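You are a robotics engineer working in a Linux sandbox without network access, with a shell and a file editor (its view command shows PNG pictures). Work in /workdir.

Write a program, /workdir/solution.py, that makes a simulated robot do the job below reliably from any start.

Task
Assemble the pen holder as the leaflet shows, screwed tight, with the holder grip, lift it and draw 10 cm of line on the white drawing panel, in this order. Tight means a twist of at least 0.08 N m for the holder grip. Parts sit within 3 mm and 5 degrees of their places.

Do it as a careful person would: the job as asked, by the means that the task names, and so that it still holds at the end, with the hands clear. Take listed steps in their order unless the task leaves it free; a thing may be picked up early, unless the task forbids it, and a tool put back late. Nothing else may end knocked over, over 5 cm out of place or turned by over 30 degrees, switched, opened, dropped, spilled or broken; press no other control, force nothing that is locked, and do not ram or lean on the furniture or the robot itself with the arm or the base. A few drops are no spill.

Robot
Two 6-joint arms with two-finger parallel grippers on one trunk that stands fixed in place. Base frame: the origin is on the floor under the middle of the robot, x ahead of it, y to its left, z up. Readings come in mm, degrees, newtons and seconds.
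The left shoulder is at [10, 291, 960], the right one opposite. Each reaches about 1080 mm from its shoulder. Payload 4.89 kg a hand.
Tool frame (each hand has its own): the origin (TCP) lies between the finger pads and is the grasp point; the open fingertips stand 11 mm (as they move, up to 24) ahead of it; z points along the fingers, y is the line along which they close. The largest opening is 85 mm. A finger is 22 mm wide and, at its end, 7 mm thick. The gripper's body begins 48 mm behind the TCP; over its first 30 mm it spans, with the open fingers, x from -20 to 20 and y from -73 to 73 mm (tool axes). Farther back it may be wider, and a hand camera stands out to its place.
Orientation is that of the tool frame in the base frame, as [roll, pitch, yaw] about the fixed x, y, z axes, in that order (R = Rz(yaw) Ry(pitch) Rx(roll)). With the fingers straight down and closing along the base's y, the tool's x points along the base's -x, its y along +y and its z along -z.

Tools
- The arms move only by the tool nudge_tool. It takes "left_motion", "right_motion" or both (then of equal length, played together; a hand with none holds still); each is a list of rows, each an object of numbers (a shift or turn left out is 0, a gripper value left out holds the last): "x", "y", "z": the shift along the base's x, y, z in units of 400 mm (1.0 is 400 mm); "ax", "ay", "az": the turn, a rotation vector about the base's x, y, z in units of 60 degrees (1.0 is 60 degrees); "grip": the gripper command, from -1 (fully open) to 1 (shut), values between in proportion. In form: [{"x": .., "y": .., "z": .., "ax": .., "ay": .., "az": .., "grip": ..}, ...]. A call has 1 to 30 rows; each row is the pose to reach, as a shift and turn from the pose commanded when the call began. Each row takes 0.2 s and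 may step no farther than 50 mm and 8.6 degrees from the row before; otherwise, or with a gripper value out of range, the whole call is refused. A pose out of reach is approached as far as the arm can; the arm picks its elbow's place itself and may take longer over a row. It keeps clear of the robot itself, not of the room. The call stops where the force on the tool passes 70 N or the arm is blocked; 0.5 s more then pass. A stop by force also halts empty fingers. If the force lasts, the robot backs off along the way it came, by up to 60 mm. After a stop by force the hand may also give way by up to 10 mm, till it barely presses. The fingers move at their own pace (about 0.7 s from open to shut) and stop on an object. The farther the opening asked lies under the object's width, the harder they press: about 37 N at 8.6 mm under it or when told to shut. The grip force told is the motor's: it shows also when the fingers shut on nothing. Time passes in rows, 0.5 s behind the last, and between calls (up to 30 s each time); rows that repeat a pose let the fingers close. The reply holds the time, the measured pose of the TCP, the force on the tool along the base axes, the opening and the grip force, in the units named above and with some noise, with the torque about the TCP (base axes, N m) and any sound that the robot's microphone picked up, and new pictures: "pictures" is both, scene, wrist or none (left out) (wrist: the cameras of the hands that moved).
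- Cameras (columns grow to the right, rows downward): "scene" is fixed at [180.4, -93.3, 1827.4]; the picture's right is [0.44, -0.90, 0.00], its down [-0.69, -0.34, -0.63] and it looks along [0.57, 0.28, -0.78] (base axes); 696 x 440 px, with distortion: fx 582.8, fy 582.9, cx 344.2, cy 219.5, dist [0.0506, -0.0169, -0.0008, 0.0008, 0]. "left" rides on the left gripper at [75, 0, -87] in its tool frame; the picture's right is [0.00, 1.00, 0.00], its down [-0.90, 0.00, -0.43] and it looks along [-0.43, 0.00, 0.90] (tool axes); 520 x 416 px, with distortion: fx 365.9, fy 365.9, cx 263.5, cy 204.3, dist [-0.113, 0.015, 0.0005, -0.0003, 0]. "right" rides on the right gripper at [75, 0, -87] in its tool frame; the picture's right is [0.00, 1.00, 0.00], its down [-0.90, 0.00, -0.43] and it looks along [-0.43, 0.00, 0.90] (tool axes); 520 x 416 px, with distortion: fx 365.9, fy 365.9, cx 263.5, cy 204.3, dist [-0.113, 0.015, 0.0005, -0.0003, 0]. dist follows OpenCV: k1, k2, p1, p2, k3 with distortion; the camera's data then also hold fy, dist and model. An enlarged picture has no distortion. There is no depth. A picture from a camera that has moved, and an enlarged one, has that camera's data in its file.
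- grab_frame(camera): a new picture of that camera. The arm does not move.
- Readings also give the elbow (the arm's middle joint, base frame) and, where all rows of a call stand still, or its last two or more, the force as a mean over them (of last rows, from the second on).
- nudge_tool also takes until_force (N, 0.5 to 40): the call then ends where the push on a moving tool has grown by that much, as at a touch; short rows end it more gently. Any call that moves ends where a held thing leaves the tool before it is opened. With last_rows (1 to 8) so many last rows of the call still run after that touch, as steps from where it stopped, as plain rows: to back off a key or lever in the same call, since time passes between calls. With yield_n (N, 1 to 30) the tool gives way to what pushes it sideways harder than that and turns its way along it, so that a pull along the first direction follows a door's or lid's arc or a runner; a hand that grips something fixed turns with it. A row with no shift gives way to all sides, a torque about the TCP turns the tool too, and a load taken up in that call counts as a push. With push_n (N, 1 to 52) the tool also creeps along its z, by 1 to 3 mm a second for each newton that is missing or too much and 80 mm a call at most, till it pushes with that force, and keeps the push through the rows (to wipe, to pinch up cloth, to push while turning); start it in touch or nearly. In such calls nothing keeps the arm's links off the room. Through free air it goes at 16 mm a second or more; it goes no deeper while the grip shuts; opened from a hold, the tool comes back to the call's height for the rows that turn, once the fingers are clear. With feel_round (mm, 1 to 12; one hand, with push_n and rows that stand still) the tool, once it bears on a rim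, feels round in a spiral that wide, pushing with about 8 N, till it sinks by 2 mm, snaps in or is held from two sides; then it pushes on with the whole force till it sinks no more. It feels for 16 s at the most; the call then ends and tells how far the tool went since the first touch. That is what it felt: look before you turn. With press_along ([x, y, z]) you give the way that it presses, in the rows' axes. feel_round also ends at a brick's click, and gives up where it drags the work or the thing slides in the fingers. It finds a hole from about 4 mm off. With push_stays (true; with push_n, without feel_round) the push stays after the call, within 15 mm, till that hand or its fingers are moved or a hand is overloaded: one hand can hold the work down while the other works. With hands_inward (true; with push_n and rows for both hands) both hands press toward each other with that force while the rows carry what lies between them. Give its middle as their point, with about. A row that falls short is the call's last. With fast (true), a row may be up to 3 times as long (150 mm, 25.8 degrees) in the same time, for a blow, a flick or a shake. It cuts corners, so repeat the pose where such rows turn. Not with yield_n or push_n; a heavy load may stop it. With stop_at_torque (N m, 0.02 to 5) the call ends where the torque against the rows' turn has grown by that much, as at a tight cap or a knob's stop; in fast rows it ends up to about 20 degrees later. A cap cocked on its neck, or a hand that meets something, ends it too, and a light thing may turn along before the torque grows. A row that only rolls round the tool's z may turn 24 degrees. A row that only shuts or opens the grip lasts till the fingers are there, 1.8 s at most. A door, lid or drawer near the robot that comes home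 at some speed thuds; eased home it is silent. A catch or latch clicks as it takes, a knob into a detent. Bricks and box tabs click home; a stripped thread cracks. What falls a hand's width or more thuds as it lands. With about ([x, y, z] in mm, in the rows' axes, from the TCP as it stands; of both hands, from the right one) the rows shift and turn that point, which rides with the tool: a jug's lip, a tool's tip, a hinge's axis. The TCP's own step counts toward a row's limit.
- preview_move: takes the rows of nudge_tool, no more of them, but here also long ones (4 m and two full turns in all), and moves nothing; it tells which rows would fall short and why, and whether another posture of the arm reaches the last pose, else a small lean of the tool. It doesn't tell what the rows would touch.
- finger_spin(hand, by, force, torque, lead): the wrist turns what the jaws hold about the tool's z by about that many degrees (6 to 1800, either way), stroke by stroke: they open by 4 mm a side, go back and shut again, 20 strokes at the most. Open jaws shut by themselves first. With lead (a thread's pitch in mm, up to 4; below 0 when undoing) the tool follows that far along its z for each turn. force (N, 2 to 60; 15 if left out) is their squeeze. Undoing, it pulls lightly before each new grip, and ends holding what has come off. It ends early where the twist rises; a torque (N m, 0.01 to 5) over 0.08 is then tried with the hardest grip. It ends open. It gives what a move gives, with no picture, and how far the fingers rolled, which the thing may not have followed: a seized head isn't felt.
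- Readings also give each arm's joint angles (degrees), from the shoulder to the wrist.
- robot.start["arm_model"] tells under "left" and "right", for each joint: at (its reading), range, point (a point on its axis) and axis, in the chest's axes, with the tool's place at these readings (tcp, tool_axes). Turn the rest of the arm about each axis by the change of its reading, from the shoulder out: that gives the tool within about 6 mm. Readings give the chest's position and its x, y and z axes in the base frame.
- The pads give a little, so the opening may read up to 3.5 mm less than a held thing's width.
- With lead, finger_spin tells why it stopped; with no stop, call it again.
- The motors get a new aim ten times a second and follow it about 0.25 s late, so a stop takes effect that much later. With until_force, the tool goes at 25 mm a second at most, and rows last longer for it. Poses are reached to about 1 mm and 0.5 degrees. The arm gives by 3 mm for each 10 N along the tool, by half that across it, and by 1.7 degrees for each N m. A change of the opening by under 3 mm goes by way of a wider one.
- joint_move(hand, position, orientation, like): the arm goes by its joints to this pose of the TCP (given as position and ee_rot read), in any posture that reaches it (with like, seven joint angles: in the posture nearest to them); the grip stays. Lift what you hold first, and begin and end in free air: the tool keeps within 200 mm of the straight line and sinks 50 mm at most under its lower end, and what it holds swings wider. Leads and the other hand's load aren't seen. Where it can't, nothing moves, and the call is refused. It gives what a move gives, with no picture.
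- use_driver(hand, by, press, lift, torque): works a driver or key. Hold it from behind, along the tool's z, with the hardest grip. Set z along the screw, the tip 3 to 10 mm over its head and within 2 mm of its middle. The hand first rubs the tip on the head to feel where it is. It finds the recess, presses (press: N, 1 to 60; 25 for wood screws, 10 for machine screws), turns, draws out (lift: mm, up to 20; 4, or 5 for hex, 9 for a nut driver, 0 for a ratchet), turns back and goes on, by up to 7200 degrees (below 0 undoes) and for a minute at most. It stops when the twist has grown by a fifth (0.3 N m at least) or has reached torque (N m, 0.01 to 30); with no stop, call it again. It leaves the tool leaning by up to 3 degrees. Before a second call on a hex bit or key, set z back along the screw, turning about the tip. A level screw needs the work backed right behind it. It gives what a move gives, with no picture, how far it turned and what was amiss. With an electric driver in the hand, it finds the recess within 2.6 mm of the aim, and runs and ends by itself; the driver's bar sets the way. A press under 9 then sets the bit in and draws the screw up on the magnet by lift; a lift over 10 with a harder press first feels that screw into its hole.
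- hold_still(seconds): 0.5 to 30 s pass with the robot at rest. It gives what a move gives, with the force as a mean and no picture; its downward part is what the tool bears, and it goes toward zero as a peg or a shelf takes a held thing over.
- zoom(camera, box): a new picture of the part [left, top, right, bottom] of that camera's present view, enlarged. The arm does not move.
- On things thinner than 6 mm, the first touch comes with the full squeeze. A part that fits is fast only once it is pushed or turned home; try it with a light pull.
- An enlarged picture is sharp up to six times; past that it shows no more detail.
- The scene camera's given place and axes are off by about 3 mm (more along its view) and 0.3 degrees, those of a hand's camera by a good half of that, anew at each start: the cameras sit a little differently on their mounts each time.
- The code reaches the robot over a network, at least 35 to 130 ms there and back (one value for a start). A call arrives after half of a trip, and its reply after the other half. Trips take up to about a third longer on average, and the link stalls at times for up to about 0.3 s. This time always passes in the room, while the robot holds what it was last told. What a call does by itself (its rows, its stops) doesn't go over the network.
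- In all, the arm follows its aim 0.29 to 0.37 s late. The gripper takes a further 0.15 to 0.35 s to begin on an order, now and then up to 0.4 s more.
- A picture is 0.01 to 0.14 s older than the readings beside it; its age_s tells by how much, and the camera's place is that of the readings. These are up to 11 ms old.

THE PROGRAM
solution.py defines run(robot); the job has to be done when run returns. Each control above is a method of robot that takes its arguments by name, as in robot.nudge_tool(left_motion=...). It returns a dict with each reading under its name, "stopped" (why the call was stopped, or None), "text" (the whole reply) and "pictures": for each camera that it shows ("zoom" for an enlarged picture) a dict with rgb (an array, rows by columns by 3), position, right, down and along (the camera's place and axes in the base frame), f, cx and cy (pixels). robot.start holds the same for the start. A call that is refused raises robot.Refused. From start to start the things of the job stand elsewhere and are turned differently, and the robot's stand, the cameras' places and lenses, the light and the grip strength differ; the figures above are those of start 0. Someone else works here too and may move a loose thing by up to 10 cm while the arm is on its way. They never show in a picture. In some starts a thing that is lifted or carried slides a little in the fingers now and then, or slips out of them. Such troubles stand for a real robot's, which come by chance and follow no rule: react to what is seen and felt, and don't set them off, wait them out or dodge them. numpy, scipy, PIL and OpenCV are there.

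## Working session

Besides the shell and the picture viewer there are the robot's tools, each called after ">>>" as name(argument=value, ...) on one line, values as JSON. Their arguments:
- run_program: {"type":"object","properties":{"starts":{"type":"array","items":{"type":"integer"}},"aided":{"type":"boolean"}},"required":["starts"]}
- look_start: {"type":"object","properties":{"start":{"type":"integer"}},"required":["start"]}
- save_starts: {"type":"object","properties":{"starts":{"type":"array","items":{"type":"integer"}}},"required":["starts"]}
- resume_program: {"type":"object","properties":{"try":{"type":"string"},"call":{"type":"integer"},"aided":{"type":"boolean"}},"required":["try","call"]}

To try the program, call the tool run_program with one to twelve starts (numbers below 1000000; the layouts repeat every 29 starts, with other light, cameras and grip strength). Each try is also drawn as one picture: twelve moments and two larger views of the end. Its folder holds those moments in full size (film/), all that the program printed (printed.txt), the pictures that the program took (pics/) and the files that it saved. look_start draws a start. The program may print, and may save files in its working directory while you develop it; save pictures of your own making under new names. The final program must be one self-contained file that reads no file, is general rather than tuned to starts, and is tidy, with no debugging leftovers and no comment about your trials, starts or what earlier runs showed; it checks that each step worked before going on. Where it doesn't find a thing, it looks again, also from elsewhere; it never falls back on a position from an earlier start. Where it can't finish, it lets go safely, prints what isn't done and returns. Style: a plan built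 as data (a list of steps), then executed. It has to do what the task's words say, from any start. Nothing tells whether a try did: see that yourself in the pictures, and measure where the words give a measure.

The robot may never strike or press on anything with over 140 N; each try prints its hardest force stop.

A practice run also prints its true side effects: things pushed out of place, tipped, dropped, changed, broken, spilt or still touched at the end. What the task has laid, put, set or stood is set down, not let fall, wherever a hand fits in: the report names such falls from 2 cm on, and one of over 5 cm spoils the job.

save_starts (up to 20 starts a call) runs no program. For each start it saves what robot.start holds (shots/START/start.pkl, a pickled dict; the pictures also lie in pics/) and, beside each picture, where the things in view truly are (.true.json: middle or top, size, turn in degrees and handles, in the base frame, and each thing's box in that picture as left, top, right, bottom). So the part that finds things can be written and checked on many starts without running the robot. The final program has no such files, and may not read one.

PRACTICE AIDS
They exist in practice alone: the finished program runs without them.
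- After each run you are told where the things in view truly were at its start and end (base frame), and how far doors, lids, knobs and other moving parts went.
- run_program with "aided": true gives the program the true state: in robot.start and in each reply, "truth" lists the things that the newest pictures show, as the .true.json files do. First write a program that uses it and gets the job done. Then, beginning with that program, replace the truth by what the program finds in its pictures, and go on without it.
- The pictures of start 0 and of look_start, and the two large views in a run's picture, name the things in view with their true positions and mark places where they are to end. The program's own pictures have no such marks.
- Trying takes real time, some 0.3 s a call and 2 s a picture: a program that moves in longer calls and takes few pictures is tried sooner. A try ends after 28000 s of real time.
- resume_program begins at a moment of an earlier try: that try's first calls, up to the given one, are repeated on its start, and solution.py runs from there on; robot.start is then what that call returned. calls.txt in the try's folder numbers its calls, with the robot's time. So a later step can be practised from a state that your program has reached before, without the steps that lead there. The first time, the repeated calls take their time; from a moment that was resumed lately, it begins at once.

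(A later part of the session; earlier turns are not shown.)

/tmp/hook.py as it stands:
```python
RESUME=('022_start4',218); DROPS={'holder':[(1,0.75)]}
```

```bash
cd /workdir; cat src/60_steps.py src/90_plan.py dev/debug.py dev/hook.sh dev/build.sh dev/sum.py
```

```text
# ---------------------------------------------------------------- the steps

def find_work(cell, attempt):
    """Find the barrel and the parts board, and take the place and height of the barrel's mouth from close by."""
    survey(cell)
    if not sight_mouth(cell, cell.peer_in()):
        raise Mishap("the barrel's mouth cannot be made out")


def put_in(cell, attempt, part):
    """Fetch a part and lower it into the barrel, or the grip onto it."""
    pose = sight_on_barrel(cell, part) if attempt else None
    if not seated(cell, part, pose):
        lower_in(cell, take(cell, cell.right, part, [cell.mouth, cell.mouth + 40 * UP], attempt, pose))
        let_go(cell.right)
        cell.left_at[part.name] = cell.mouth
        pose = sight_on_barrel(cell, part)
        if not seated(cell, part, pose):
            raise Mishap(f"the {part.name} is not in its place")
    cell.waiting, cell.topmost = [other for other in cell.waiting if other is not part], pose


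def screw_on(cell, attempt):
    """Screw the grip down till it is tight, and see that it has come home."""
    if attempt:
        put_in(cell, attempt, GRIP)
    tight = turn_grip(cell, cell.topmost)
    cell.holder = sight_on_barrel(cell, HOLDER)
    if not (tight and seated(cell, HOLDER, cell.holder)):
        raise Mishap("the grip does not screw home")


def draw_line(cell, attempt):
    """Lift the holder by its grip, draw a line on clean paper, stand the holder back, and measure the line."""
    arm = cell.left
    pose = find_holder(cell, attempt) if attempt else cell.holder
    if cell.lane is not None and line_is_drawn(cell):
        return
    view = sight_panel(cell)
    start, end = lane = free_lane(cell.panel, view)
    heading = take_holder(cell, pose, [start, end, start + 90 * UP], attempt)
    cell.travel(arm, arm.hold.hand_for(start + 25 * UP, heading))
    sight_hold(arm, [arm.look(start + 100 * UP, 55)])
    arm.move(arm.hold.hand_for(start + 10 * UP, heading), step=10)
    if arm.move(raised(arm.aim, -25), step=1.0, until_force=2):
        raise Mishap("the tip does not meet the panel")
    touch, cell.lane = raised(arm.pose, 1.3), lane
    arm.move(touch, rest=1)
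    arm.move((touch[0] + end - start, touch[1]), step=4.5, rest=1)
    arm.move(raised(arm.aim, 20), step=10)
    stand_holder(cell)
    if not line_is_drawn(cell):
        raise Mishap("the line is too short")


def secure_holder(cell, attempt):
    """See that the holder stands in its stand, and bring it there if it does not."""
    for _ in range(3):
        pose = find_holder(cell, attempt)
        if seated(cell, HOLDER, pose):
            return
        take_holder(cell, pose, [], attempt)
        stand_holder(cell)
    raise Mishap("the holder does not sit right in its stand")


def clear_hands(cell, attempt):
    cell.park_both()


def free_hands(cell):
    """Note what has slipped, put down what is still held, and draw the fingers up, open."""
    for arm in (cell.left, cell.right):
        if arm.hold and not arm.hold.fits(arm.opening):
            cell.left_at[arm.hold.part.name] = placed(compose(arm.pose, arm.hold.pose), arm.hold.part.middle)
            arm.hold = None
        if arm.hold:
            set_down(cell, arm)
        elif arm.opening < FULL_OPENING - 5:
            let_go(arm)


# ---------------------------------------------------------------- the plan

PLAN = [
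    ("find the barrel and the parts", find_work, ()),
    ("put the refill into the barrel", put_in, (REFILL,)),
    ("put the spacer into the barrel", put_in, (SPACER,)),
    ("put the weight into the barrel", put_in, (WEIGHT,)),
    ("set the grip on the barrel", put_in, (GRIP,)),
    ("screw the grip tight", screw_on, ()),
    ("lift the holder and draw the line", draw_line, ()),
    ("leave the holder in its stand", secure_holder, ()),
    ("take the hands away", clear_hands, ()),
]
ATTEMPTS = 6


def carry_out(cell, action, arguments):
    """Do one step, and begin it again with free hands after a mishap."""
    for attempt in range(ATTEMPTS):
        try:
            free_hands(cell)
            if attempt and cell.barrel:
                cell.park_both()
            return action(cell, attempt, *arguments)
        except Mishap as mishap:
            print(f"Mishap: {mishap}.")
    raise Failed(f"{ATTEMPTS} attempts failed")


def run(robot):
    cell = Cell(robot)
    for number, (name, action, arguments) in enumerate(PLAN):
        try:
            carry_out(cell, action, arguments)
        except Failed as failure:
            print(f"Stopped: {failure}. Not done: {'; '.join(step[0] for step in PLAN[number:])}.")
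            with contextlib.suppress(Failed):
                carry_out(cell, clear_hands, ())
            return
    print("All done.")


# ======== dev only
import pickle, time, sys, os
_G = globals(); _n = [0]; _cells = []
def _ov(view, bodies, hiders=()):
    im = np.ascontiguousarray(view.rgb[..., ::-1].astype(np.uint8))
    for b in bodies:
        for v, pts, n, l in Outline(b, [view], hiders).edges:
            for q in view.pixels(placed(b.pose, pts)):
                cv2.circle(im, tuple(int(round(x * 16)) for x in q), 16, (0, 255, 0), -1, cv2.LINE_AA, 4)
    return im
def _save(tag, views, bodies):
    _n[0] += 1
    ims = [_ov(v, bodies)[:416] for v in views]
    cv2.imwrite('ov_%02d_%s.jpg' % (_n[0], tag), np.hstack(ims))
_log = open('log.txt', 'w')
def L(*a):
    t = _cells[0].right.readings['time'] if _cells else 0
    print('%.0f' % t, *[np.round(x, 2).tolist() if isinstance(x, np.ndarray) else round(float(x), 2) if isinstance(x, (float, np.floating)) else x for x in a], file=_log, flush=True)
def _wrap(name, after, owner=None):
    f = getattr(owner, name) if owner else _G[name]
    def g(*a, **k):
        r = f(*a, **k); after(r, *a, **k); return r
    setattr(owner, name, g) if owner else _G.__setitem__(name, g)
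_wrap('__init__', lambda r, self, robot: _cells.append(self), Cell)
def _truth(name):
    for t in _cells[0].right.readings.get('truth') or []:
        if name.replace('holder', 'barrel') in t['name'] and 'board' not in t['name']: return t['centre'], t['tilt']
def _fit(r, body, views, spread, *a, **k):
    who = sys._getframe(2).f_code.co_name
    if who == '<genexpr>': who = sys._getframe(4).f_code.co_name
    if who == 'sight_hold': _before.append(round(float(r.edge), 2))
    if who == 'fit_alone':
        who = sys._getframe(3).f_code.co_name
        if who != 'borne_out': return
        who = sys._getframe(4).f_code.co_name.replace('<genexpr>', 'oblique')
    if who not in ('refine', 'fit_resting', 'sight_hold', 'find_slab', 'find_board', 'find_barrel', '<listcomp>') and not (who == 'sight_on_barrel' and len(views) > 1):
        L('  fit', who, 'e', r.edge, 'c', r.colour, 'moved', r.body.pose[0] - body.pose[0], 'tilt', angle_between(r.body.pose[1][:, 2], UP))
        if who not in ('sight_mouth', 'sight_hold', 'calibrate'): _save(who, views, [r.body])
_wrap('fit', _fit)
_wrap('find_part', lambda r, part, *a: L('find_part', part.name, [(np.round(placed(m.body.pose, part.middle)).tolist(), round(angle_between(m.body.pose[1][:, 2], UP)), round(float(m.edge), 2), round(float(m.colour), 2)) for m in r[:4]]))
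_wrap('find_board', lambda r, *a: L('board', r.body.pose[0] if r.body else None, r.edge, r.colour))
_wrap('find_barrel', lambda r, *a: L('barrel', r.body.pose[0] if r.body else None, r.edge, r.colour))
_wrap('sight_mouth', lambda r, cell, *a: L('mouth', r, cell.mouth))
def _sh(r, arm, views, *a):
    pose = compose(arm.pose, arm.hold.pose)
    L('hold', arm.hold.part.name, 'foot', pose[0], 'centre', placed(pose, arm.hold.part.middle), 'tilt', angle_between(pose[1][:, 2], UP), 'true', _truth(arm.hold.part.name))
    _save('hold', views, [Body(arm.hold.part.pieces, pose), _cells[0].barrel])
_before = [None]
_sh0 = sight_hold
def sight_hold(arm, views):
    _keep('hold', views, part='fallen' if arm.hold.part is FALLEN else arm.hold.part.name, side=arm.side, before=compose(arm.pose, arm.hold.pose))
    _before.clear()
    try: _sh0(arm, views)
    finally: L('  hold fits', _before); _sh(None, arm, views)
_wrap('plan_grasp', lambda r, cell, arm, part, *a: L('grasp', part.name, arm.side, 'cost', r.cost, *(() if r.arm is None else ('at', r.pick[0], 'z', r.pick[1][:, 2], 'tilt', r.hold.tilt, r.hold.camera_up, 'heading', r.heading, 'margin', cell.margin(arm, r.pick), 'open', r.opening))), Cell)
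def _fol(r, arm, poses, opening=None, **o):
    if not r or o: L('  follow', arm.side, r, arm.readings['stopped'], 'short by', poses[-1][0] - arm.pose[0], 'F', arm.force, 'T', arm.torque, 'w', arm.opening, o)
_wrap('follow', _fol, Arm)
_wrap('settle', lambda r, arm, goal, **k: L('  settled', arm.pose[0] - goal[0]), Arm)
_wrap('grip', lambda r, arm, w: L('  grip', w, arm.opening) if w < 1 else None, Arm)
_fi = Failed.__init__
def _finit(self, *a): L('RAISE', *a); _fi(self, *a)
Failed.__init__ = _finit
_wrap('plan_strokes', lambda r, *a: L('strokes', *r))
_wrap('tighten', lambda r, arm, w, h, low, rest: L('tighten from', h, 'to', *r, 'rest', rest, 'T', arm.torque))
_wrap('sight_on_barrel', lambda r, cell, part: L('seated', part.name, r and (round(r[0][2] - cell.seat(part)[2], 1), round(angle_between(r[1][:, 2], UP), 1), round(bearing(r[1][:, 0]), 1)), 'true', _truth(part.name)))
_wrap('locate', lambda r, cell, part, *a: L('located', part.name, placed(r, part.middle), 'axis', r[1][:, 2], 'true', _truth(part.name)))
_wrap('set_down', lambda r, cell, arm: L('set down', {p: v.round().tolist() for p, v in cell.left_at.items()}))
_wrap('sunk_part', lambda r, m, v: L('  sunk', r and r.name, np.median(v.sample('rgb', m + np.array([ring(4.3, -25), ring(1.0, -25)])), 1).round(), v.rgb.max()))
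_wrap('free_lane', lambda r, *a: L('lane', r))
_wrap('find_slab', lambda r, pieces, *a: L('panel', r.body.pose[0] if r.body else None, r.edge, r.colour) if pieces is PANEL else None)
_wrap('move', lambda r, arm, goal, **k: L('  twist', arm.torque[2]) if k.get('rest') == 2 else None, Arm)
_dump = []
def _keep(tag, views, **extra):
    _dump.append(dict(tag=tag, views=[dict(rgb=v.rgb.astype(np.uint8), f=v.focal, middle=v.middle, camera=v.camera, hand=v.hand.pose, opening=2 * (v.hand.pieces[0].at[1] - 3.75)) for v in views],
                      mouth=_cells[0].mouth, waiting=[p.name for p in _cells[0].waiting], balance={a.side: a.balance for a in (_cells[0].left, _cells[0].right)}, truth=_cells[0].right.readings.get('truth'), **extra))
    pickle.dump(_dump, open('dump.pkl', 'wb'))
_wrap('peer_in', lambda r, cell: _keep('peer', r), Cell)
_wrap('note_neighbours', lambda r, cell, part, views, spot: _keep('pair', views, spot=spot, board=cell.board.pose))

def _route(r, cell, arm, goal):
    g, m = min(cell.gap(arm, p) for p in r), min(cell.margin(arm, p) for p in r)
    if m < 0 and sys._getframe(2).f_code.co_name == 'travel': L('  route', arm.side, sys._getframe(3).f_code.co_name, 'gap', g, 'margin', m, 'at goal', cell.margin(arm, goal))
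_wrap('route', _route, Cell)
_wrap('park_both', lambda r, cell: L('park both'), Cell)
# snapshots for resuming
_calls = [0]; _snaps = {}
class _Counting:
    def __init__(self, robot): self._r = robot
    def __getattr__(self, name):
        v = getattr(self._r, name)
        if name not in ('nudge_tool', 'zoom'): return v
        def f(**k):
            _calls[0] += 1
            return v(**k)
        return f
_PARTS = {p.name: p for p in (REFILL, SPACER, WEIGHT, GRIP, HOLDER)}
def _snap(cell, step):
    if not cell.barrel or cell.left.hold or cell.right.hold: return
    _snaps[_calls[0]] = dict(step=step, readings={k: v for k, v in cell.right.readings.items() if k not in ('pictures', 'truth')},
        bodies={k: getattr(cell, k) and getattr(cell, k).pose for k in ('fixtures', 'barrel', 'board', 'panel')},
        plain={k: getattr(cell, k) for k in ('topmost', 'holder', 'lane')}, waiting=[p.name for p in cell.waiting],
        maps={k: {getattr(p, 'name', p): v for p, v in getattr(cell, k).items()} for k in ('loose', 'left_at')},
        arms={a.side: dict(mount=a.mount, balance=a.balance, aim=a.aim, lens={**a.lens, 'rgb': a.lens['rgb'][..., :0]}) for a in (cell.left, cell.right)})
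    pickle.dump(_snaps, open('snap.pkl', 'wb')); L('SNAP call', _calls[0], 'step', step)
_co = carry_out
def carry_out(cell, action, arguments):
    _snap(cell, [(a, b) for _, a, b in PLAN].index((action, arguments))); return _co(cell, action, arguments)
RESUME = None      # (run folder, call)
DROPS = {}         # part name -> list of (travel number, share of the way)
STOP_AFTER = None
_run = run
def run(robot):
    robot = _Counting(robot)
    if RESUME:
        s = pickle.load(open('/workdir/runs/%s/snap.pkl' % RESUME[0], 'rb'))[RESUME[1]]
        _calls[0] = RESUME[1]
        robot.start = {**s['readings'], 'pictures': {k: a['lens'] for k, a in s['arms'].items()}}
        init = Cell.__init__
        def again(cell, robot):
            init(cell, robot)
            for k, pieces in (('fixtures', FIXTURES), ('barrel', BARREL), ('board', BOARD), ('panel', PANEL)): setattr(cell, k, s['bodies'][k] and Body(pieces, s['bodies'][k]))
            cell.__dict__.update(s['plain']); cell.waiting = [_PARTS[n] for n in s['waiting']]
            for k, m in s['maps'].items(): setattr(cell, k, {_PARTS[n] if k == 'loose' else n: v for n, v in m.items()})
            for a in (cell.left, cell.right): a.__dict__.update(s['arms'][a.side])
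        Cell.__init__ = again
    co = _G['carry_out']
    def some(cell, action, arguments):
        k = [(a, b) for _, a, b in PLAN].index((action, arguments))
        if k >= (s['step'] if RESUME else 0) and (STOP_AFTER is None or k <= STOP_AFTER): co(cell, action, arguments)
    _G['carry_out'] = some
    _run(robot)
_travel = Cell.travel; _trips = {}
def _dropping(cell, arm, goal):
    if arm.hold:
        name = arm.hold.part.name; _trips[name] = _trips.get(name, 0) + 1
        for number, share in DROPS.get(name, ()):
            if number == _trips[name]:
                route = cell.route(arm, goal); k = max(1, int(len(route) * share))
                arm.follow(route[:k]); L('FORCED DROP', name, placed(compose(arm.pose, arm.hold.pose), arm.hold.part.middle))
                hold, arm.hold = arm.hold, None
                arm.follow([arm.aim] * 3, opening=hold.part.width + 25); arm.grip(0); arm.hold = hold
                raise Mishap('forced drop')
    _travel(cell, arm, goal)
Cell.travel = _dropping
#!/bin/bash
# usage: hook.sh 'python lines'  -> builds the debug program with these dev settings
echo "$1" > /tmp/hook.py; /workdir/dev/build.sh dev/debug.py /tmp/hook.py && (cd /tmp; python3 -c "import sys; sys.path.insert(0,'/workdir'); import solution")
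#!/bin/bash
# usage: build.sh [extra files appended]
cd /workdir; cat src/*.py "$@" > solution.py; python3 -c "import ast;ast.parse(open('/workdir/solution.py').read())"
import sys,glob,re,json,numpy as np
for d in sorted(glob.glob(f'/workdir/runs/{sys.argv[1]}_start*'),key=lambda d:int(d.split('start')[1])):
    L=open(d+'/log.txt').read().splitlines()
    out=[]; sc={}
    for l in L:
        t=l.split()[0]
        if 'RAISE' in l: out.append(f"\n     !{l}")
        if m:=re.search(r'fit (\w+) e ([-\d.]+) c ([-\d.]+)',l): sc.setdefault(m[1],[]).append(float(m[2]))
        if m:=re.search(r'located (\w+) (\[.*?\]).*true \((\[.*?\])',l):
            e=np.linalg.norm(np.subtract(json.loads(m[2]),json.loads(m[3])))
            if e>2: out.append(f'\n     {t} located {m[1]} err {e:.1f}')
        if m:=re.search(r'hold (\w+) .*centre (\[.*?\]).*true \((\[.*?\])',l):
            e=np.linalg.norm(np.subtract(json.loads(m[2]),json.loads(m[3])))
            if e>2.2 and m[1]!='holder': out.append(f'\n     {t} hold {m[1]} err {e:.1f}')
        if 'follow' in l and ' False ' in l and 'stop_at_torque' not in l: out.append('\n     '+re.sub(r'False (.{0,25}).*? short',r'\1 short',l)[:150])
        if 'tighten' in l: out.append(' | '+l[:70])
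        if 'set down' in l: out.append(f'\n     {t} set down')
    print(d.split('/')[-1],'t',L[-1].split()[0],' '.join(f'{k[:9]} {min(v):.2f}' for k,v in sc.items() if k in('pick_up','sight_mouth','sight_panel','calibrate')),''.join(out))
```

```bash
cd /workdir; dev/hook.sh ""; tail -5 solution.py
```

```text
                arm.follow([arm.aim] * 3, opening=hold.part.width + 25); arm.grip(0); arm.hold = hold
                raise Mishap('forced drop')
    _travel(cell, arm, goal)
Cell.travel = _dropping
```

>>> run_program(starts=[69,70,75,76,78,80,81,71,72], aided=true)

```text
start 69: the program ran to its end; ended at 885 s after 417 calls; force stops 0; side effects: none; picture: runs/024_start69/film.png
truly, at the start (base frame, mm): felt refill middle [654.0, -121.0, 955.0], turned -90.0 degrees; spacer middle [626.0, -107.0, 908.0], turned 142.0 degrees; brass weight middle [624.0, -195.0, 914.0], turned -103.0 degrees; holder grip middle [591.0, -185.0, 914.0], turned -90.0 degrees; white drawing panel middle [748.0, 267.0, 884.0], turned -90.0 degrees; ruler middle [622.0, -378.0, 882.0], turned -88.0 degrees; pen cap middle [680.0, -273.0, 893.0], turned -70.0 degrees; circle stencil middle [692.0, -405.0, 881.0], turned -78.0 degrees; pen holder parts board middle [623.0, -153.0, 912.0], turned -90.0 degrees; holder barrel middle [690.0, 30.0, 975.0], turned -90.0 degrees; wand switch middle [768.0, -427.0, 903.0], slid to 0.0 (shut 0.0, open 8.0); loop wand middle [768.0, -394.0, 890.0], turned 90.0 degrees; assembly stand middle [690.0, 30.0, 917.0], turned -90.0 degrees; main switch middle [306.0, -20.0, 785.0], turned to 90.0 degrees (shut 0.0, open 90.0)
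truly, at the end (base frame, mm): felt refill middle [690.0, 30.0, 951.0], turned -124.0 degrees; spacer middle [690.0, 30.0, 1009.0], turned -11.0 degrees; holder grip middle [690.0, 30.0, 1039.0], turned 45.0 degrees; white drawing panel middle [748.0, 267.0, 884.0], turned -90.0 degrees; holder barrel middle [690.0, 30.0, 975.0], turned 180.0 degrees; pen holder parts board middle [623.0, -153.0, 912.0], turned -90.0 degrees; pen cap middle [680.0, -273.0, 893.0], turned -70.0 degrees
truly, parts that move: wand switch slides from 0 (shut) to 8 (open) mm: 0 at the start, 0 to 0 on the way, 0 at the end; main switch turns from 0 (shut) to 90 (open) degrees: 90 at the start, 90 to 90 on the way, 90 at the end; wavy front clamp lever turns from 0 (shut) to 90 (open) degrees: -0 at the start, -0 to -0 on the way, -0 at the end; wavy rear clamp lever turns from 0 (shut) to 90 (open) degrees: -0 at the start, -0 to -0 on the way, -0 at the end; light knob turns from 0 (shut) to 90 (open) degrees: 90 at the start, 90 to 90 on the way, 90 at the end; spiral front clamp lever turns from 0 (shut) to 90 (open) degrees: -0 at the start, -0 to -0 on the way, -0 at the end; spiral rear clamp lever turns from 0 (shut) to 90 (open) degrees: -0 at the start, -0 to -0 on the way, -0 at the end
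Mishap: the left arm did not get through: it fell short.
Mishap: the holder has slipped out of the fingers.
Mishap: the left arm did not get through: it fell short.
Mishap: the left arm did not get through: it fell short.
Mishap: the holder has slipped out of the fingers.
Mishap: the holder has slipped out of the fingers.
The line measures 125 mm.
All done.

start 70: the program ran to its end; ended at 516 s after 262 calls; force stops 0; side effects: none; picture: runs/024_start70/film.png
truly, at the start (base frame, mm): felt refill middle [831.0, -148.0, 955.0], turned -82.0 degrees; spacer middle [840.0, -211.0, 910.0], turned -82.0 degrees; brass weight middle [816.0, -123.0, 914.0], turned 165.0 degrees; holder grip middle [756.0, -185.0, 916.0], turned -47.0 degrees; white drawing panel middle [898.0, 218.0, 884.0], turned -90.0 degrees; main switch middle [456.0, -70.0, 785.0], turned to 90.0 degrees (shut 0.0, open 90.0)
truly, at the end (base frame, mm): holder grip middle [840.0, -20.0, 1039.0], turned -53.0 degrees; white drawing panel middle [898.0, 218.0, 884.0], turned -90.0 degrees
truly, parts that move: main switch turns from 0 (shut) to 90 (open) degrees: 90 at the start, 90 to 90 on the way, 90 at the end; wavy front clamp lever turns from 0 (shut) to 90 (open) degrees: -0 at the start, -0 to -0 on the way, -0 at the end; wavy rear clamp lever turns from 0 (shut) to 90 (open) degrees: -0 at the start, -0 to -0 on the way, -0 at the end; spiral front clamp lever turns from 0 (shut) to 90 (open) degrees: -0 at the start, -0 to -0 on the way, -0 at the end; wand switch slides from 0 (shut) to 8 (open) mm: 0 at the start, 0 to 0 on the way, 0 at the end; light knob turns from 0 (shut) to 90 (open) degrees: 90 at the start, 90 to 90 on the way,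 90 at the end
Mishap: the grip is no longer where it was seen.
The line measures 124 mm.
All done.

start 75: the program ran to its end; ended at 440 s after 231 calls; force stops 0; side effects: none; picture: runs/024_start75/film.png
truly, at the start (base frame, mm): felt refill middle [643.0, -35.0, 955.0], turned -92.0 degrees; spacer middle [641.0, -99.0, 910.0], turned -92.0 degrees; brass weight middle [630.0, -60.0, 914.0], turned -7.0 degrees; holder grip middle [567.0, -79.0, 917.0], turned -78.0 degrees; white drawing panel middle [748.0, 368.0, 884.0], turned -90.0 degrees; pen holder parts board middle [610.0, -66.0, 912.0], turned -92.0 degrees; ruler middle [622.0, -278.0, 882.0], turned -88.0 degrees; holder barrel middle [690.0, 130.0, 975.0], turned -90.0 degrees; pen cap middle [680.0, -173.0, 893.0], turned -70.0 degrees
truly, at the end (base frame, mm): felt refill middle [690.0, 130.0, 951.0], turned -79.0 degrees; brass weight middle [690.0, 130.0, 1029.0], turned 11.0 degrees; holder grip middle [690.0, 130.0, 1039.0], turned -129.0 degrees; white drawing panel middle [748.0, 368.0, 884.0], turned -90.0 degrees; holder barrel middle [690.0, 130.0, 975.0], turned -90.0 degrees; pen holder parts board middle [610.0, -66.0, 912.0], turned -92.0 degrees; pen cap middle [680.0, -173.0, 893.0], turned -70.0 degrees; ruler middle [622.0, -278.0, 882.0], turned -88.0 degrees; assembly stand middle [690.0, 130.0, 917.0], turned -90.0 degrees
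truly, parts that move: wand switch slides from 0 (shut) to 8 (open) mm: 0 at the start, 0 to 0 on the way, 0 at the end; spiral front clamp lever turns from 0 (shut) to 90 (open) degrees: -0 at the start, -0 to -0 on the way, -0 at the end; spiral rear clamp lever turns from 0 (shut) to 90 (open) degrees: -0 at the start, -0 to -0 on the way, -0 at the end
The line measures 124 mm.
All done.

start 76: the program ran to its end; ended at 466 s after 216 calls; force stops 0; side effects: none; picture: runs/024_start76/film.png
truly, at the start (base frame, mm): felt refill middle [746.0, -68.0, 955.0], turned -69.0 degrees; spacer middle [769.0, -128.0, 910.0], turned -69.0 degrees; brass weight middle [751.0, -96.0, 914.0], turned -123.0 degrees; holder grip middle [679.0, -102.0, 917.0], turned 52.0 degrees; white drawing panel middle [798.0, 318.0, 884.0], turned -90.0 degrees; ruler middle [672.0, -328.0, 882.0], turned -88.0 degrees
truly, at the end (base frame, mm): felt refill middle [740.0, 80.0, 951.0], turned -56.0 degrees; brass weight middle [740.0, 80.0, 1029.0], turned -125.0 degrees; holder grip middle [740.0, 80.0, 1039.0], turned 46.0 degrees; white drawing panel middle [798.0, 318.0, 884.0], turned -90.0 degrees; holder barrel middle [740.0, 80.0, 975.0], turned -90.0 degrees
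truly, parts that move: wavy front clamp lever turns from 0 (shut) to 90 (open) degrees: -0 at the start, -0 to -0 on the way, -0 at the end; main switch turns from 0 (shut) to 90 (open) degrees: 90 at the start, 90 to 90 on the way, 90 at the end; wavy rear clamp lever turns from 0 (shut) to 90 (open) degrees: -0 at the start, -0 to -0 on the way, -0 at the end; wand switch slides from 0 (shut) to 8 (open) mm: 0 at the start, 0 to 0 on the way, 0 at the end; light knob turns from 0 (shut) to 90 (open) degrees: 90 at the start, 90 to 90 on the way, 90 at the end; spiral front clamp lever turns from 0 (shut) to 90 (open) degrees: -0 at the start, -0 to -0 on the way, -0 at the end
The line measures 125 mm.
All done.

start 78: the program ran to its end; ended at 463 s after 241 calls; force stops 0; side effects: none; picture: runs/024_start78/film.png
truly, at the start (base frame, mm): felt refill middle [734.0, 63.0, 955.0], turned -52.0 degrees; spacer middle [774.0, 12.0, 910.0], turned -52.0 degrees; brass weight middle [684.0, 24.0, 914.0], turned -52.0 degrees; holder grip middle [718.0, -50.0, 917.0], turned -80.0 degrees; white drawing panel middle [848.0, 417.0, 884.0], turned -90.0 degrees; holder barrel middle [790.0, 180.0, 975.0], turned -90.0 degrees; assembly stand middle [790.0, 180.0, 917.0], turned -90.0 degrees; pen holder parts board middle [729.0, 18.0, 912.0], turned -52.0 degrees
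truly, at the end (base frame, mm): felt refill middle [790.0, 180.0, 951.0], turned -56.0 degrees; brass weight middle [790.0, 180.0, 1029.0], turned -52.0 degrees; holder grip middle [790.0, 180.0, 1039.0], turned 49.0 degrees; white drawing panel middle [848.0, 417.0, 884.0], turned -90.0 degrees; holder barrel middle [790.0, 180.0, 975.0], turned -90.0 degrees
truly, parts that move: wavy front clamp lever turns from 0 (shut) to 90 (open) degrees: -0 at the start, -0 to -0 on the way, -0 at the end; main switch turns from 0 (shut) to 90 (open) degrees: 90 at the start, 90 to 90 on the way, 90 at the end; light knob turns from 0 (shut) to 90 (open) degrees: 90 at the start, 90 to 90 on the way, 90 at the end; wand switch slides from 0 (shut) to 8 (open) mm: 0 at the start, 0 to 0 on the way, 0 at the end; emergency stop slides from 0 (shut) to 8 (open) mm: 0 at the start, 0 to 0 on the way, 0 at the end; wavy rear clamp lever turns from 0 (shut) to 90 (open) degrees: -0 at the start, -0 to -0 on the way, -0 at the end; spiral front clamp lever turns from 0 (shut) to 90 (open) degrees: -0 at the start, -0 to -0 on the way, -0 at the end
The line measures 124 mm.
All done.

start 80: the program ran to its end; ended at 502 s after 285 calls; force stops 0; side effects: none; picture: runs/024_start80/film.png
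truly, at the start (base frame, mm): felt refill middle [815.0, -134.0, 955.0], turned -107.0 degrees; spacer middle [797.0, -195.0, 910.0], turned -107.0 degrees; brass weight middle [811.0, -171.0, 914.0], turned 22.0 degrees; holder grip middle [726.0, -162.0, 917.0], turned -162.0 degrees; white drawing panel middle [848.0, 268.0, 884.0], turned -90.0 degrees; holder barrel middle [790.0, 30.0, 975.0], turned -90.0 degrees; main switch middle [406.0, -20.0, 785.0], turned to 90.0 degrees (shut 0.0, open 90.0); ruler middle [722.0, -378.0, 882.0], turned -88.0 degrees
truly, at the end (base frame, mm): felt refill middle [790.0, 30.0, 951.0], turned -146.0 degrees; holder grip middle [790.0, 30.0, 1039.0], turned -139.0 degrees; white drawing panel middle [848.0, 268.0, 884.0], turned -90.0 degrees
truly, parts that move: main switch turns from 0 (shut) to 90 (open) degrees: 90 at the start, 90 to 90 on the way, 90 at the end; wavy front clamp lever turns from 0 (shut) to 90 (open) degrees: -0 at the start, -0 to -0 on the way, -0 at the end; wavy rear clamp lever turns from 0 (shut) to 90 (open) degrees: -0 at the start, -0 to -0 on the way, -0 at the end; wand switch slides from 0 (shut) to 8 (open) mm: 0 at the start, 0 to 0 on the way, 0 at the end; light knob turns from 0 (shut) to 90 (open) degrees: 90 at the start, 90 to 90 on the way, 90 at the end; spiral front clamp lever turns from 0 (shut) to 90 (open) degrees: -0 at the start, -0 to -0 on the way, -0 at the end
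The line measures 126 mm.
All done.

start 81: the program ran to its end; ended at 500 s after 221 calls; force stops 0; side effects: none; picture: runs/024_start81/film.png
truly, at the start (base frame, mm): felt refill middle [884.0, -50.0, 955.0], turned -91.0 degrees; spacer middle [883.0, -114.0, 910.0], turned -91.0 degrees; brass weight middle [854.0, -126.0, 914.0], turned 86.0 degrees; holder grip middle [831.0, -54.0, 917.0], turned -54.0 degrees; white drawing panel middle [848.0, 318.0, 884.0], turned -90.0 degrees
truly, at the end (base frame, mm): felt refill middle [790.0, 80.0, 951.0], turned -79.0 degrees; spacer middle [790.0, 80.0, 1009.0], turned -56.0 degrees; brass weight middle [790.0, 80.0, 1029.0], turned 124.0 degrees; holder grip middle [790.0, 80.0, 1039.0], turned -46.0 degrees; white drawing panel middle [848.0, 318.0, 884.0], turned -90.0 degrees; holder barrel middle [790.0, 80.0, 975.0], turned -90.0 degrees
truly, parts that move: wavy front clamp lever turns from 0 (shut) to 90 (open) degrees: -0 at the start, -0 to -0 on the way, -0 at the end; wavy rear clamp lever turns from 0 (shut) to 90 (open) degrees: -0 at the start, -0 to -0 on the way, -0 at the end; main switch turns from 0 (shut) to 90 (open) degrees: 90 at the start, 90 to 90 on the way, 90 at the end; wand switch slides from 0 (shut) to 8 (open) mm: 0 at the start, 0 to 0 on the way, 0 at the end; spiral front clamp lever turns from 0 (shut) to 90 (open) degrees: -0 at the start, -0 to -0 on the way, -0 at the end; light knob turns from 0 (shut) to 90 (open) degrees: 90 at the start, 90 to 90 on the way, 90 at the end
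The line measures 124 mm.
All done.

start 71: the program ran to its end; ended at 510 s after 219 calls; force stops 0; side effects: none; picture: runs/024_start71/film.png
truly, at the start (base frame, mm): felt refill middle [846.0, -19.0, 955.0], turned -114.0 degrees; spacer middle [820.0, -78.0, 910.0], turned -114.0 degrees; brass weight middle [796.0, 24.0, 914.0], turned -135.0 degrees; holder grip middle [761.0, -52.0, 914.0], turned -114.0 degrees; white drawing panel middle [798.0, 367.0, 884.0], turned -90.0 degrees; ruler middle [672.0, -278.0, 882.0], turned -88.0 degrees; pen cap middle [730.0, -173.0, 893.0], turned -70.0 degrees
truly, at the end (base frame, mm): felt refill middle [740.0, 130.0, 951.0], turned -101.0 degrees; spacer middle [740.0, 130.0, 1009.0], turned -47.0 degrees; brass weight middle [740.0, 130.0, 1029.0], turned -110.0 degrees; holder grip middle [740.0, 130.0, 1039.0], turned -42.0 degrees; white drawing panel middle [798.0, 367.0, 884.0], turned -90.0 degrees; holder barrel middle [740.0, 130.0, 975.0], turned -90.0 degrees
truly, parts that move: wavy front clamp lever turns from 0 (shut) to 90 (open) degrees: -0 at the start, -0 to -0 on the way, -0 at the end; main switch turns from 0 (shut) to 90 (open) degrees: 90 at the start, 90 to 90 on the way, 90 at the end; wand switch slides from 0 (shut) to 8 (open) mm: 0 at the start, 0 to 0 on the way, 0 at the end; light knob turns from 0 (shut) to 90 (open) degrees: 90 at the start, 90 to 90 on the way, 90 at the end; wavy rear clamp lever turns from 0 (shut) to 90 (open) degrees: -0 at the start, -0 to -0 on the way, -0 at the end; spiral front clamp lever turns from 0 (shut) to 90 (open) degrees: -0 at the start, -0 to -0 on the way, -0 at the end
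The line measures 125 mm.
All done.

start 72: the program ran to its end; ended at 592 s after 339 calls; force stops 0; side effects: none; picture: runs/024_start72/film.png
truly, at the start (base frame, mm): felt refill middle [833.0, -125.0, 955.0], turned -118.0 degrees; spacer middle [804.0, -182.0, 910.0], turned -118.0 degrees; brass weight middle [807.0, -90.0, 914.0], turned -151.0 degrees; holder grip middle [747.0, -152.0, 914.0], turned -118.0 degrees; white drawing panel middle [848.0, 268.0, 884.0], turned -90.0 degrees
truly, at the end (base frame, mm): felt refill middle [790.0, 30.0, 951.0], turned -101.0 degrees; brass weight middle [790.0, 30.0, 1029.0], turned -143.0 degrees; holder grip middle [790.0, 30.0, 1039.0], turned -138.0 degrees; white drawing panel middle [848.0, 268.0, 884.0], turned -90.0 degrees
truly, parts that move: wavy front clamp lever turns from 0 (shut) to 90 (open) degrees: -0 at the start, -0 to -0 on the way, -0 at the end; wavy rear clamp lever turns from 0 (shut) to 90 (open) degrees: -0 at the start, -0 to -0 on the way, -0 at the end; main switch turns from 0 (shut) to 90 (open) degrees: 90 at the start, 90 to 90 on the way, 90 at the end; wand switch slides from 0 (shut) to 8 (open) mm: 0 at the start, 0 to 0 on the way, 0 at the end; light knob turns from 0 (shut) to 90 (open) degrees: 90 at the start, 90 to 90 on the way, 90 at the end; spiral front clamp lever turns from 0 (shut) to 90 (open) degrees: -0 at the start, -0 to -0 on the way, -0 at the end
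The line measures 125 mm.
All done.
```

```bash
cd /workdir; ls runs | tail -12; python3 dev/sum.py 024 | grep -v "follow.*stopped in row"
```

```text
022_start27
022_start4
023_start4
024_start69
024_start70
024_start71
024_start72
024_start75
024_start76
024_start78
024_start80
024_start81
024_start69 t 885 calibrate 0.66 sight_mou 0.63 pick_up 0.54 sight_pan 0.83 
     142 set down
     180   follow left None short by [60.27, -38.92, -103.87] F [-0.3, -0.3, -0.3] T [0.02, 0.01, 0.01] w 85.0 {}
     !180 RAISE the left arm did not get through: it fell short
     195 set down
     308 hold weight err 4.1 | 502 tighten from 55.68 to 42.18 True rest 0.0 T [0.06, 0.1, 0.26]
     !545 RAISE the holder has slipped out of the fingers
     591   follow left None short by [7.01, -11.85, -126.4] F [0.1, 0.4, -0.1] T [0.01, 0.03, -0.01] w 84.9 {}
     !591 RAISE the left arm did not get through: it fell short
     630   follow left None short by [10.85, -13.37, -133.69] F [0.5, 0.9, -0.5] T [-0.01, -0.01, 0.05] w 84.9 {}
     !630 RAISE the left arm did not get through: it fell short
     !749 RAISE the holder has slipped out of the fingers
     !791 RAISE the holder has slipped out of the fingers
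024_start70 t 516 calibrate 0.68 sight_mou 0.78 pick_up 0.03 sight_pan 0.88 
     !190 RAISE the grip is no longer where it was seen | 417 tighten from -43.46 to -56.96 True rest -0.02 T [-0.02, -0.01, 0.2
024_start71 t 510 calibrate 0.64 sight_mou 0.71 pick_up 0.54 sight_pan 0.88  | 412 tighten from 58.85 to 43.85 True rest -0.02 T [0.02, 0.03, 0.32]
024_start72 t 592 calibrate 0.68 sight_mou 0.79 pick_up 0.62 sight_pan 0.85 
024_start75 t 440 calibrate 0.65 sight_mou 0.75 pick_up 0.55 sight_pan 0.85 
     155 hold weight err 2.6 | 344 tighten from 61.76 to 46.76 True rest 0.01 T [-0.04, -0.01, 0.53]
024_start76 t 466 calibrate 0.61 sight_mou 0.72 pick_up 0.66 sight_pan 0.84  | 365 tighten from 55.95 to 42.45 True rest -0.02 T [-0.03, 0.0, 0.22]
024_start78 t 463 calibrate 0.64 sight_mou 0.76 pick_up 0.64 sight_pan 0.85 
024_start80 t 502 calibrate 0.69 sight_mou 0.78 pick_up 0.72 sight_pan 0.86 
024_start81 t 500 calibrate 0.65 sight_mou 0.75 pick_up 0.66 sight_pan 0.84  | 399 tighten from 55.48 to 41.98 True rest -0.03 T [-0.01, -0.01, 0.18]
```

```bash
cd /workdir
grep -v "fit \|settled\|twist\|find_part\|board" runs/024_start69/log.txt | cut -c1-260 | sed -n '20,200p'
```

```text
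102 grasp spacer left cost 64.32 at [625.75, -107.55, 926.92] z [0.0, 0.0, -1.0] tilt 90.0 False heading None margin 68.13 open 28.17
122   follow right True None short by [-0.5, -0.49, 0.53] F [-0.4, 0.5, 0.4] T [-0.01, -0.01, -0.03] w 28.2 {'until_force': 6}
123   grip 0 17.9
138   follow right True None short by [-0.21, 0.33, -0.34] F [-0.5, 0.3, 0.4] T [-0.02, 0.02, 0.01] w 17.4 {'until_force': 4}
142 set down {'refill': [690.0, 30.0, 1036.0], 'spacer': [475.0, -10.0, 885.0]}
160 located spacer [474.78, -10.69, 885.14] axis [0.07, 1.0, 0.0] true ([475.0, -11.0, 886.0], 90)
160 grasp spacer right cost 46.21 at [475.76, 3.56, 906.68] z [-0.02, -0.26, -0.97] tilt 75.0 True heading 55.55 margin 106.28 open 21.0
175   follow right True None short by [0.53, -0.23, -0.32] F [-0.2, 0.1, -0.5] T [0.01, -0.01, -0.02] w 21.1 {'until_force': 6}
176   grip 0 11.1
180   follow left False None short by [60.27, -38.92, -103.87] F [-0.3, -0.3, -0.3] T [0.02, 0.01, 0.01] w 85.0 {}
180 RAISE the left arm did not get through: it fell short
190   follow right True None short by [-0.29, -0.26, -0.32] F [-0.6, -0.7, -0.2] T [0.02, -0.02, 0.03] w 11.1 {'until_force': 4}
195 set down {'refill': [690.0, 30.0, 1036.0], 'spacer': [475.0, -10.0, 885.0]}
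198 park both
206   sunk refill [[27.0, 26.0, 34.0], [36.0, 35.0, 44.0]] 189.0
206 seated spacer None true ([475.0, -11.0, 886.0], 90)
225 located spacer [474.34, -10.75, 885.42] axis [0.71, 0.7, 0.0] true ([475.0, -11.0, 886.0], 90)
225 grasp spacer right cost 41.87 at [484.51, -0.72, 906.96] z [-0.18, -0.18, -0.97] tilt 75.0 True heading 55.55 margin 17.08 open 21.0
239   follow right True None short by [-1.21, -0.51, 0.11] F [0.0, 0.1, 1.4] T [0.0, 0.03, 0.0] w 21.1 {'until_force': 6}
241   grip 0 11.4
250 mouth True [689.65, 29.69, 1035.95]
250   hold fits [0.7, 0.7, 0.7, 0.7, 0.7, 0.7]
250 hold spacer foot [654.69, -19.66, 1049.3] centre [654.86, -19.52, 1057.3] tilt 1.57 true ([655.0, -20.0, 1058.0], 178)
257   follow right True None short by [-0.38, -0.39, -0.05] F [-0.8, 0.2, -0.4] T [0.02, -0.01, 0.04] w 11.4 {'until_force': 5}
264   sunk spacer [[57.0, 61.0, 60.0], [32.0, 31.0, 40.0]] 191.0
264 seated spacer (np.float64(0.0), np.float64(0.0), np.float64(0.0)) true ([690.0, 30.0, 1009.0], 180)
264 SNAP call 121 step 3
280 located weight [623.47, -195.19, 913.73] axis [0.0, 0.0, 1.0] true ([624.0, -195.0, 914.0], 0)
280 grasp weight right cost 11.02 at [636.11, -194.58, 936.1] z [-0.57, -0.03, -0.82] tilt 35.0 True heading 45.54 margin 15.49 open 21.0
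299   follow right True None short by [0.35, -1.25, 0.35] F [0.4, -0.5, -0.5] T [0.01, 0.02, 0.03] w 21.3 {'until_force': 6}
301   grip 0 12.1
308 mouth True [689.56, 29.55, 1035.19]
308   hold fits [0.71, 0.7, 0.7, 0.7, 0.7, 0.69]
308 hold weight foot [667.41, 6.34, 1044.95] centre [667.6, 6.58, 1056.95] tilt 1.46 true ([668.0, 7.0, 1061.0], 0)
313   follow right True None short by [0.31, -0.57, -0.76] F [-0.4, 0.4, -0.1] T [-0.02, 0.0, -0.01] w 12.1 {'until_force': 5}
319 seated weight (np.float64(1.3), np.float64(3.7), np.float64(-10.5)) true ([690.0, 29.0, 1029.0], 0)
319 SNAP call 157 step 4
329 located grip [590.32, -185.21, 913.62] axis [0.0, 0.0, 1.0] true ([591.0, -185.0, 914.0], 0)
329 grasp grip right cost 10.87 at [602.63, -185.04, 932.44] z [-0.57, -0.01, -0.82] tilt 35.0 True heading 45.53 margin 24.66 open 34.0
329   route right _dropping gap 230.73 margin -4.57 at goal 25.64
344   follow right True None short by [1.62, -0.82, 0.65] F [0.3, 0.5, 1.1] T [0.03, 0.02, 0.0] w 33.8 {'until_force': 6}
345   grip 0 24.6
352 mouth True [689.49, 29.4, 1035.4]
352   hold fits [0.74, 0.73, 0.63, 0.73, 0.74, 0.74]
352 hold grip foot [665.52, 8.21, 1047.42] centre [665.62, 8.23, 1059.92] tilt 0.47 true ([666.0, 8.0, 1061.0], 0)
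357   follow right True None short by [0.51, -0.97, -1.96] F [0.4, -0.6, 5.2] T [0.02, 0.01, 0.02] w 24.6 {'until_force': 5}
363 seated grip (np.float64(0.4), np.float64(1.9), np.float64(45.1)) true ([690.0, 30.0, 1043.0], 0)
363 SNAP call 186 step 5
370 strokes 0 -171.82 108.18
378   follow left True None short by [-0.71, 0.3, 1.48] F [0.0, -0.3, 0.3] T [-0.02, -0.02, -0.01] w 52.3 {'until_force': 6}
393   follow left True None short by [-0.51, 0.3, 0.07] F [0.9, 1.5, 0.0] T [0.11, -0.05, 0.05] w 24.7 {'stop_at_torque': 0.1}
418   follow left True None short by [-0.91, -0.2, 0.35] F [-0.2, 0.8, -0.2] T [0.04, 0.06, 0.0] w 25.3 {'stop_at_torque': 0.1}
445   follow left True None short by [-0.61, 0.4, 0.42] F [0.0, 0.7, -0.4] T [0.0, 0.01, 0.02] w 25.4 {'stop_at_torque': 0.1}
471   follow left True None short by [-0.71, 0.2, -0.4] F [-0.1, 0.7, 3.1] T [-0.03, 0.0, 0.01] w 25.5 {'stop_at_torque': 0.1}
489   follow left False stopped in row 10 (left hand): the torque grew by the amount asked; the commanded pose is now the measured one short by [-0.11, -0.2, -0.3] F [-0.5, -0.3, 0.7] T [-0.01, -0.02, 0.02] w 25.0 {'stop_at_torque': 0.1}
502 tighten from 55.68 to 42.18 True rest 0.0 T [0.06, 0.1, 0.26]
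519 seated holder (np.float64(0.4), np.float64(0.3), np.float64(43.9)) true ([690.0, 30.0, 975.0], 0)
519 SNAP call 246 step 6
524 lane [[689.24, 188.46, 884.4], [689.66, 313.46, 884.4]]
530 grasp holder left cost 6.65 at [685.3, 34.54, 1054.11] z [0.18, -0.18, -0.97] tilt 15.0 False heading -10.2 margin 62.72 open 34.0
540   follow left True None short by [-0.25, -0.04, -0.76] F [0.5, 0.5, 0.4] T [0.0, 0.01, -0.02] w 33.8 {'until_force': 6}
542   grip 0 24.8
545 RAISE the holder has slipped out of the fingers
555 park both
562 seated holder None true ([612.0, 66.0, 894.0], 91)
572 park both
583 located holder [611.02, 65.51, 892.82] axis [-0.68, -0.73, 0.0] true ([612.0, 66.0, 894.0], 91)
583 grasp holder left cost 20.82 at [592.31, 45.35, 908.4] z [0.39, 0.42, -0.82] tilt 55.0 True heading -41.82 margin 61.0 open 27.0
588 park both
591   follow left False None short by [7.01, -11.85, -126.4] F [0.1, 0.4, -0.1] T [0.01, 0.03, -0.01] w 84.9 {}
591 RAISE the left arm did not get through: it fell short
594 park both
602 seated holder None true ([612.0, 66.0, 894.0], 91)
611 park both
622 located holder [610.8, 65.46, 893.03] axis [-0.68, -0.73, 0.0] true ([612.0, 66.0, 894.0], 91)
622 grasp holder left cost 20.04 at [592.05, 45.33, 908.61] z [0.39, 0.42, -0.82] tilt 55.0 True heading -41.82 margin 61.02 open 27.0
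622   route left _dropping gap -0.61 margin -0.61 at goal 60.49
628 park both
630   follow left False None short by [10.85, -13.37, -133.69] F [0.5, 0.9, -0.5] T [-0.01, -0.01, 0.05] w 84.9 {}
630 RAISE the left arm did not get through: it fell short
633 park both
641 seated holder None true ([612.0, 66.0, 894.0], 91)
651 park both
661 located holder [610.78, 65.16, 892.76] axis [-0.68, -0.73, 0.0] true ([612.0, 66.0, 894.0], 91)
661 grasp holder left cost 21.68 at [593.86, 46.88, 908.73] z [0.29, 0.31, -0.91] tilt 65.0 True heading -41.82 margin 91.42 open 27.0
675   follow left True None short by [-1.0, 0.05, 0.74] F [-0.4, 0.5, -0.3] T [-0.02, -0.02, -0.01] w 26.9 {'until_force': 6}
677   grip 0 17.5
678   route right _dropping gap -2.4 margin -2.4 at goal 7.05
682 park both
690   hold fits [0.58, 0.58, 0.58, 0.58]
690 hold holder foot [689.33, 30.53, 970.05] centre [690.21, 30.18, 1045.05] tilt 0.72 true ([690.0, 30.0, 1044.0], 1)
702   follow left False stopped in row 12 (left hand): the force on the tool changed by as much as was asked; the commanded pose now lies on the row's line, as far along as the tool got short by [-1.35, 0.33, -21.69] F [1.1, -0.2, -0.3] T [0.03, -0.04, 0.01] w
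709   follow left False stopped in row 3 (left hand): it sank and bears again, or is held from two sides; the commanded pose is now the measured one short by [-0.8, 0.7, 21.7] F [0.7, 0.1, 1.1] T [0.0, 0.0, 0.01] w 17.8 {'push_n': 8, 'feel_round': 2.5, 'press_
725 seated holder (np.float64(0.5), np.float64(0.9), np.float64(46.2)) true ([690.0, 30.0, 975.0], 0)
730 lane [[689.09, 188.36, 884.4], [689.34, 313.36, 884.4]]
736 grasp holder left cost 6.48 at [684.97, 34.15, 1054.13] z [0.19, -0.17, -0.97] tilt 15.0 False heading -10.22 margin 61.01 open 34.0
746   follow left True None short by [-0.37, 0.12, -0.36] F [-0.1, -0.3, 0.3] T [0.01, 0.03, 0.02] w 33.2 {'until_force': 6}
748   grip 0 25.3
749 RAISE the holder has slipped out of the fingers
759 park both
767 seated holder (np.float64(0.5), np.float64(1.0), np.float64(-44.2)) true ([690.0, 30.0, 975.0], 0)
772 lane [[689.01, 188.13, 884.4], [689.12, 313.13, 884.4]]
778 grasp holder left cost 6.51 at [685.04, 33.93, 1054.18] z [0.19, -0.16, -0.97] tilt 15.0 False heading -10.24 margin 60.91 open 34.0
788   follow left True None short by [-0.42, 0.11, -0.7] F [0.1, -0.6, -0.4] T [0.02, 0.03, -0.02] w 33.4 {'until_force': 6}
789   grip 0 24.8
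791 RAISE the holder has slipped out of the fingers
801 park both
808 seated holder (np.float64(0.3), np.float64(0.2), np.float64(45.4)) true ([690.0, 30.0, 975.0], 0)
813 lane [[689.54, 188.29, 884.4], [689.51, 313.29, 884.4]]
820 grasp holder left cost 6.54 at [685.08, 34.41, 1054.01] z [0.18, -0.18, -0.97] tilt 15.0 False heading -10.21 margin 62.14 open 34.0
829   follow left True None short by [-0.31, 0.04, 0.15] F [-0.4, -0.1, -0.4] T [-0.03, 0.01, 0.02] w 34.5 {'until_force': 6}
831   grip 0 25.0
835   hold fits [0.61, 0.61]
835 hold holder foot [690.46, 186.07, 908.21] centre [691.68, 187.49, 983.19] tilt 1.42 true ([690.0, 187.0, 984.0], 1)
840   follow left False stopped in row 18 (left hand): the force on the tool changed by as much as was asked; the commanded pose now lies on the row's line, as far along as the tool got short by [0.06, 0.16, -10.18] F [0.5, -0.3, 1.2] T [0.01, -0.03, -0.01] w 
852   hold fits [0.55, 0.55]
852 hold holder foot [690.47, 29.29, 972.72] centre [689.74, 30.33, 1047.71] tilt 0.98 true ([690.0, 30.0, 1047.0], 1)
859   follow left True None short by [0.12, 0.09, -1.49] F [1.1, 1.5, 2.1] T [0.11, -0.06, 0.02] w 25.0 {'until_force': 7}
866 SNAP call 411 step 7
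875 seated holder (np.float64(0.5), np.float64(0.3), np.float64(45.5)) true ([690.0, 30.0, 975.0], 0)
875 SNAP call 415 step 8
885 park both
```

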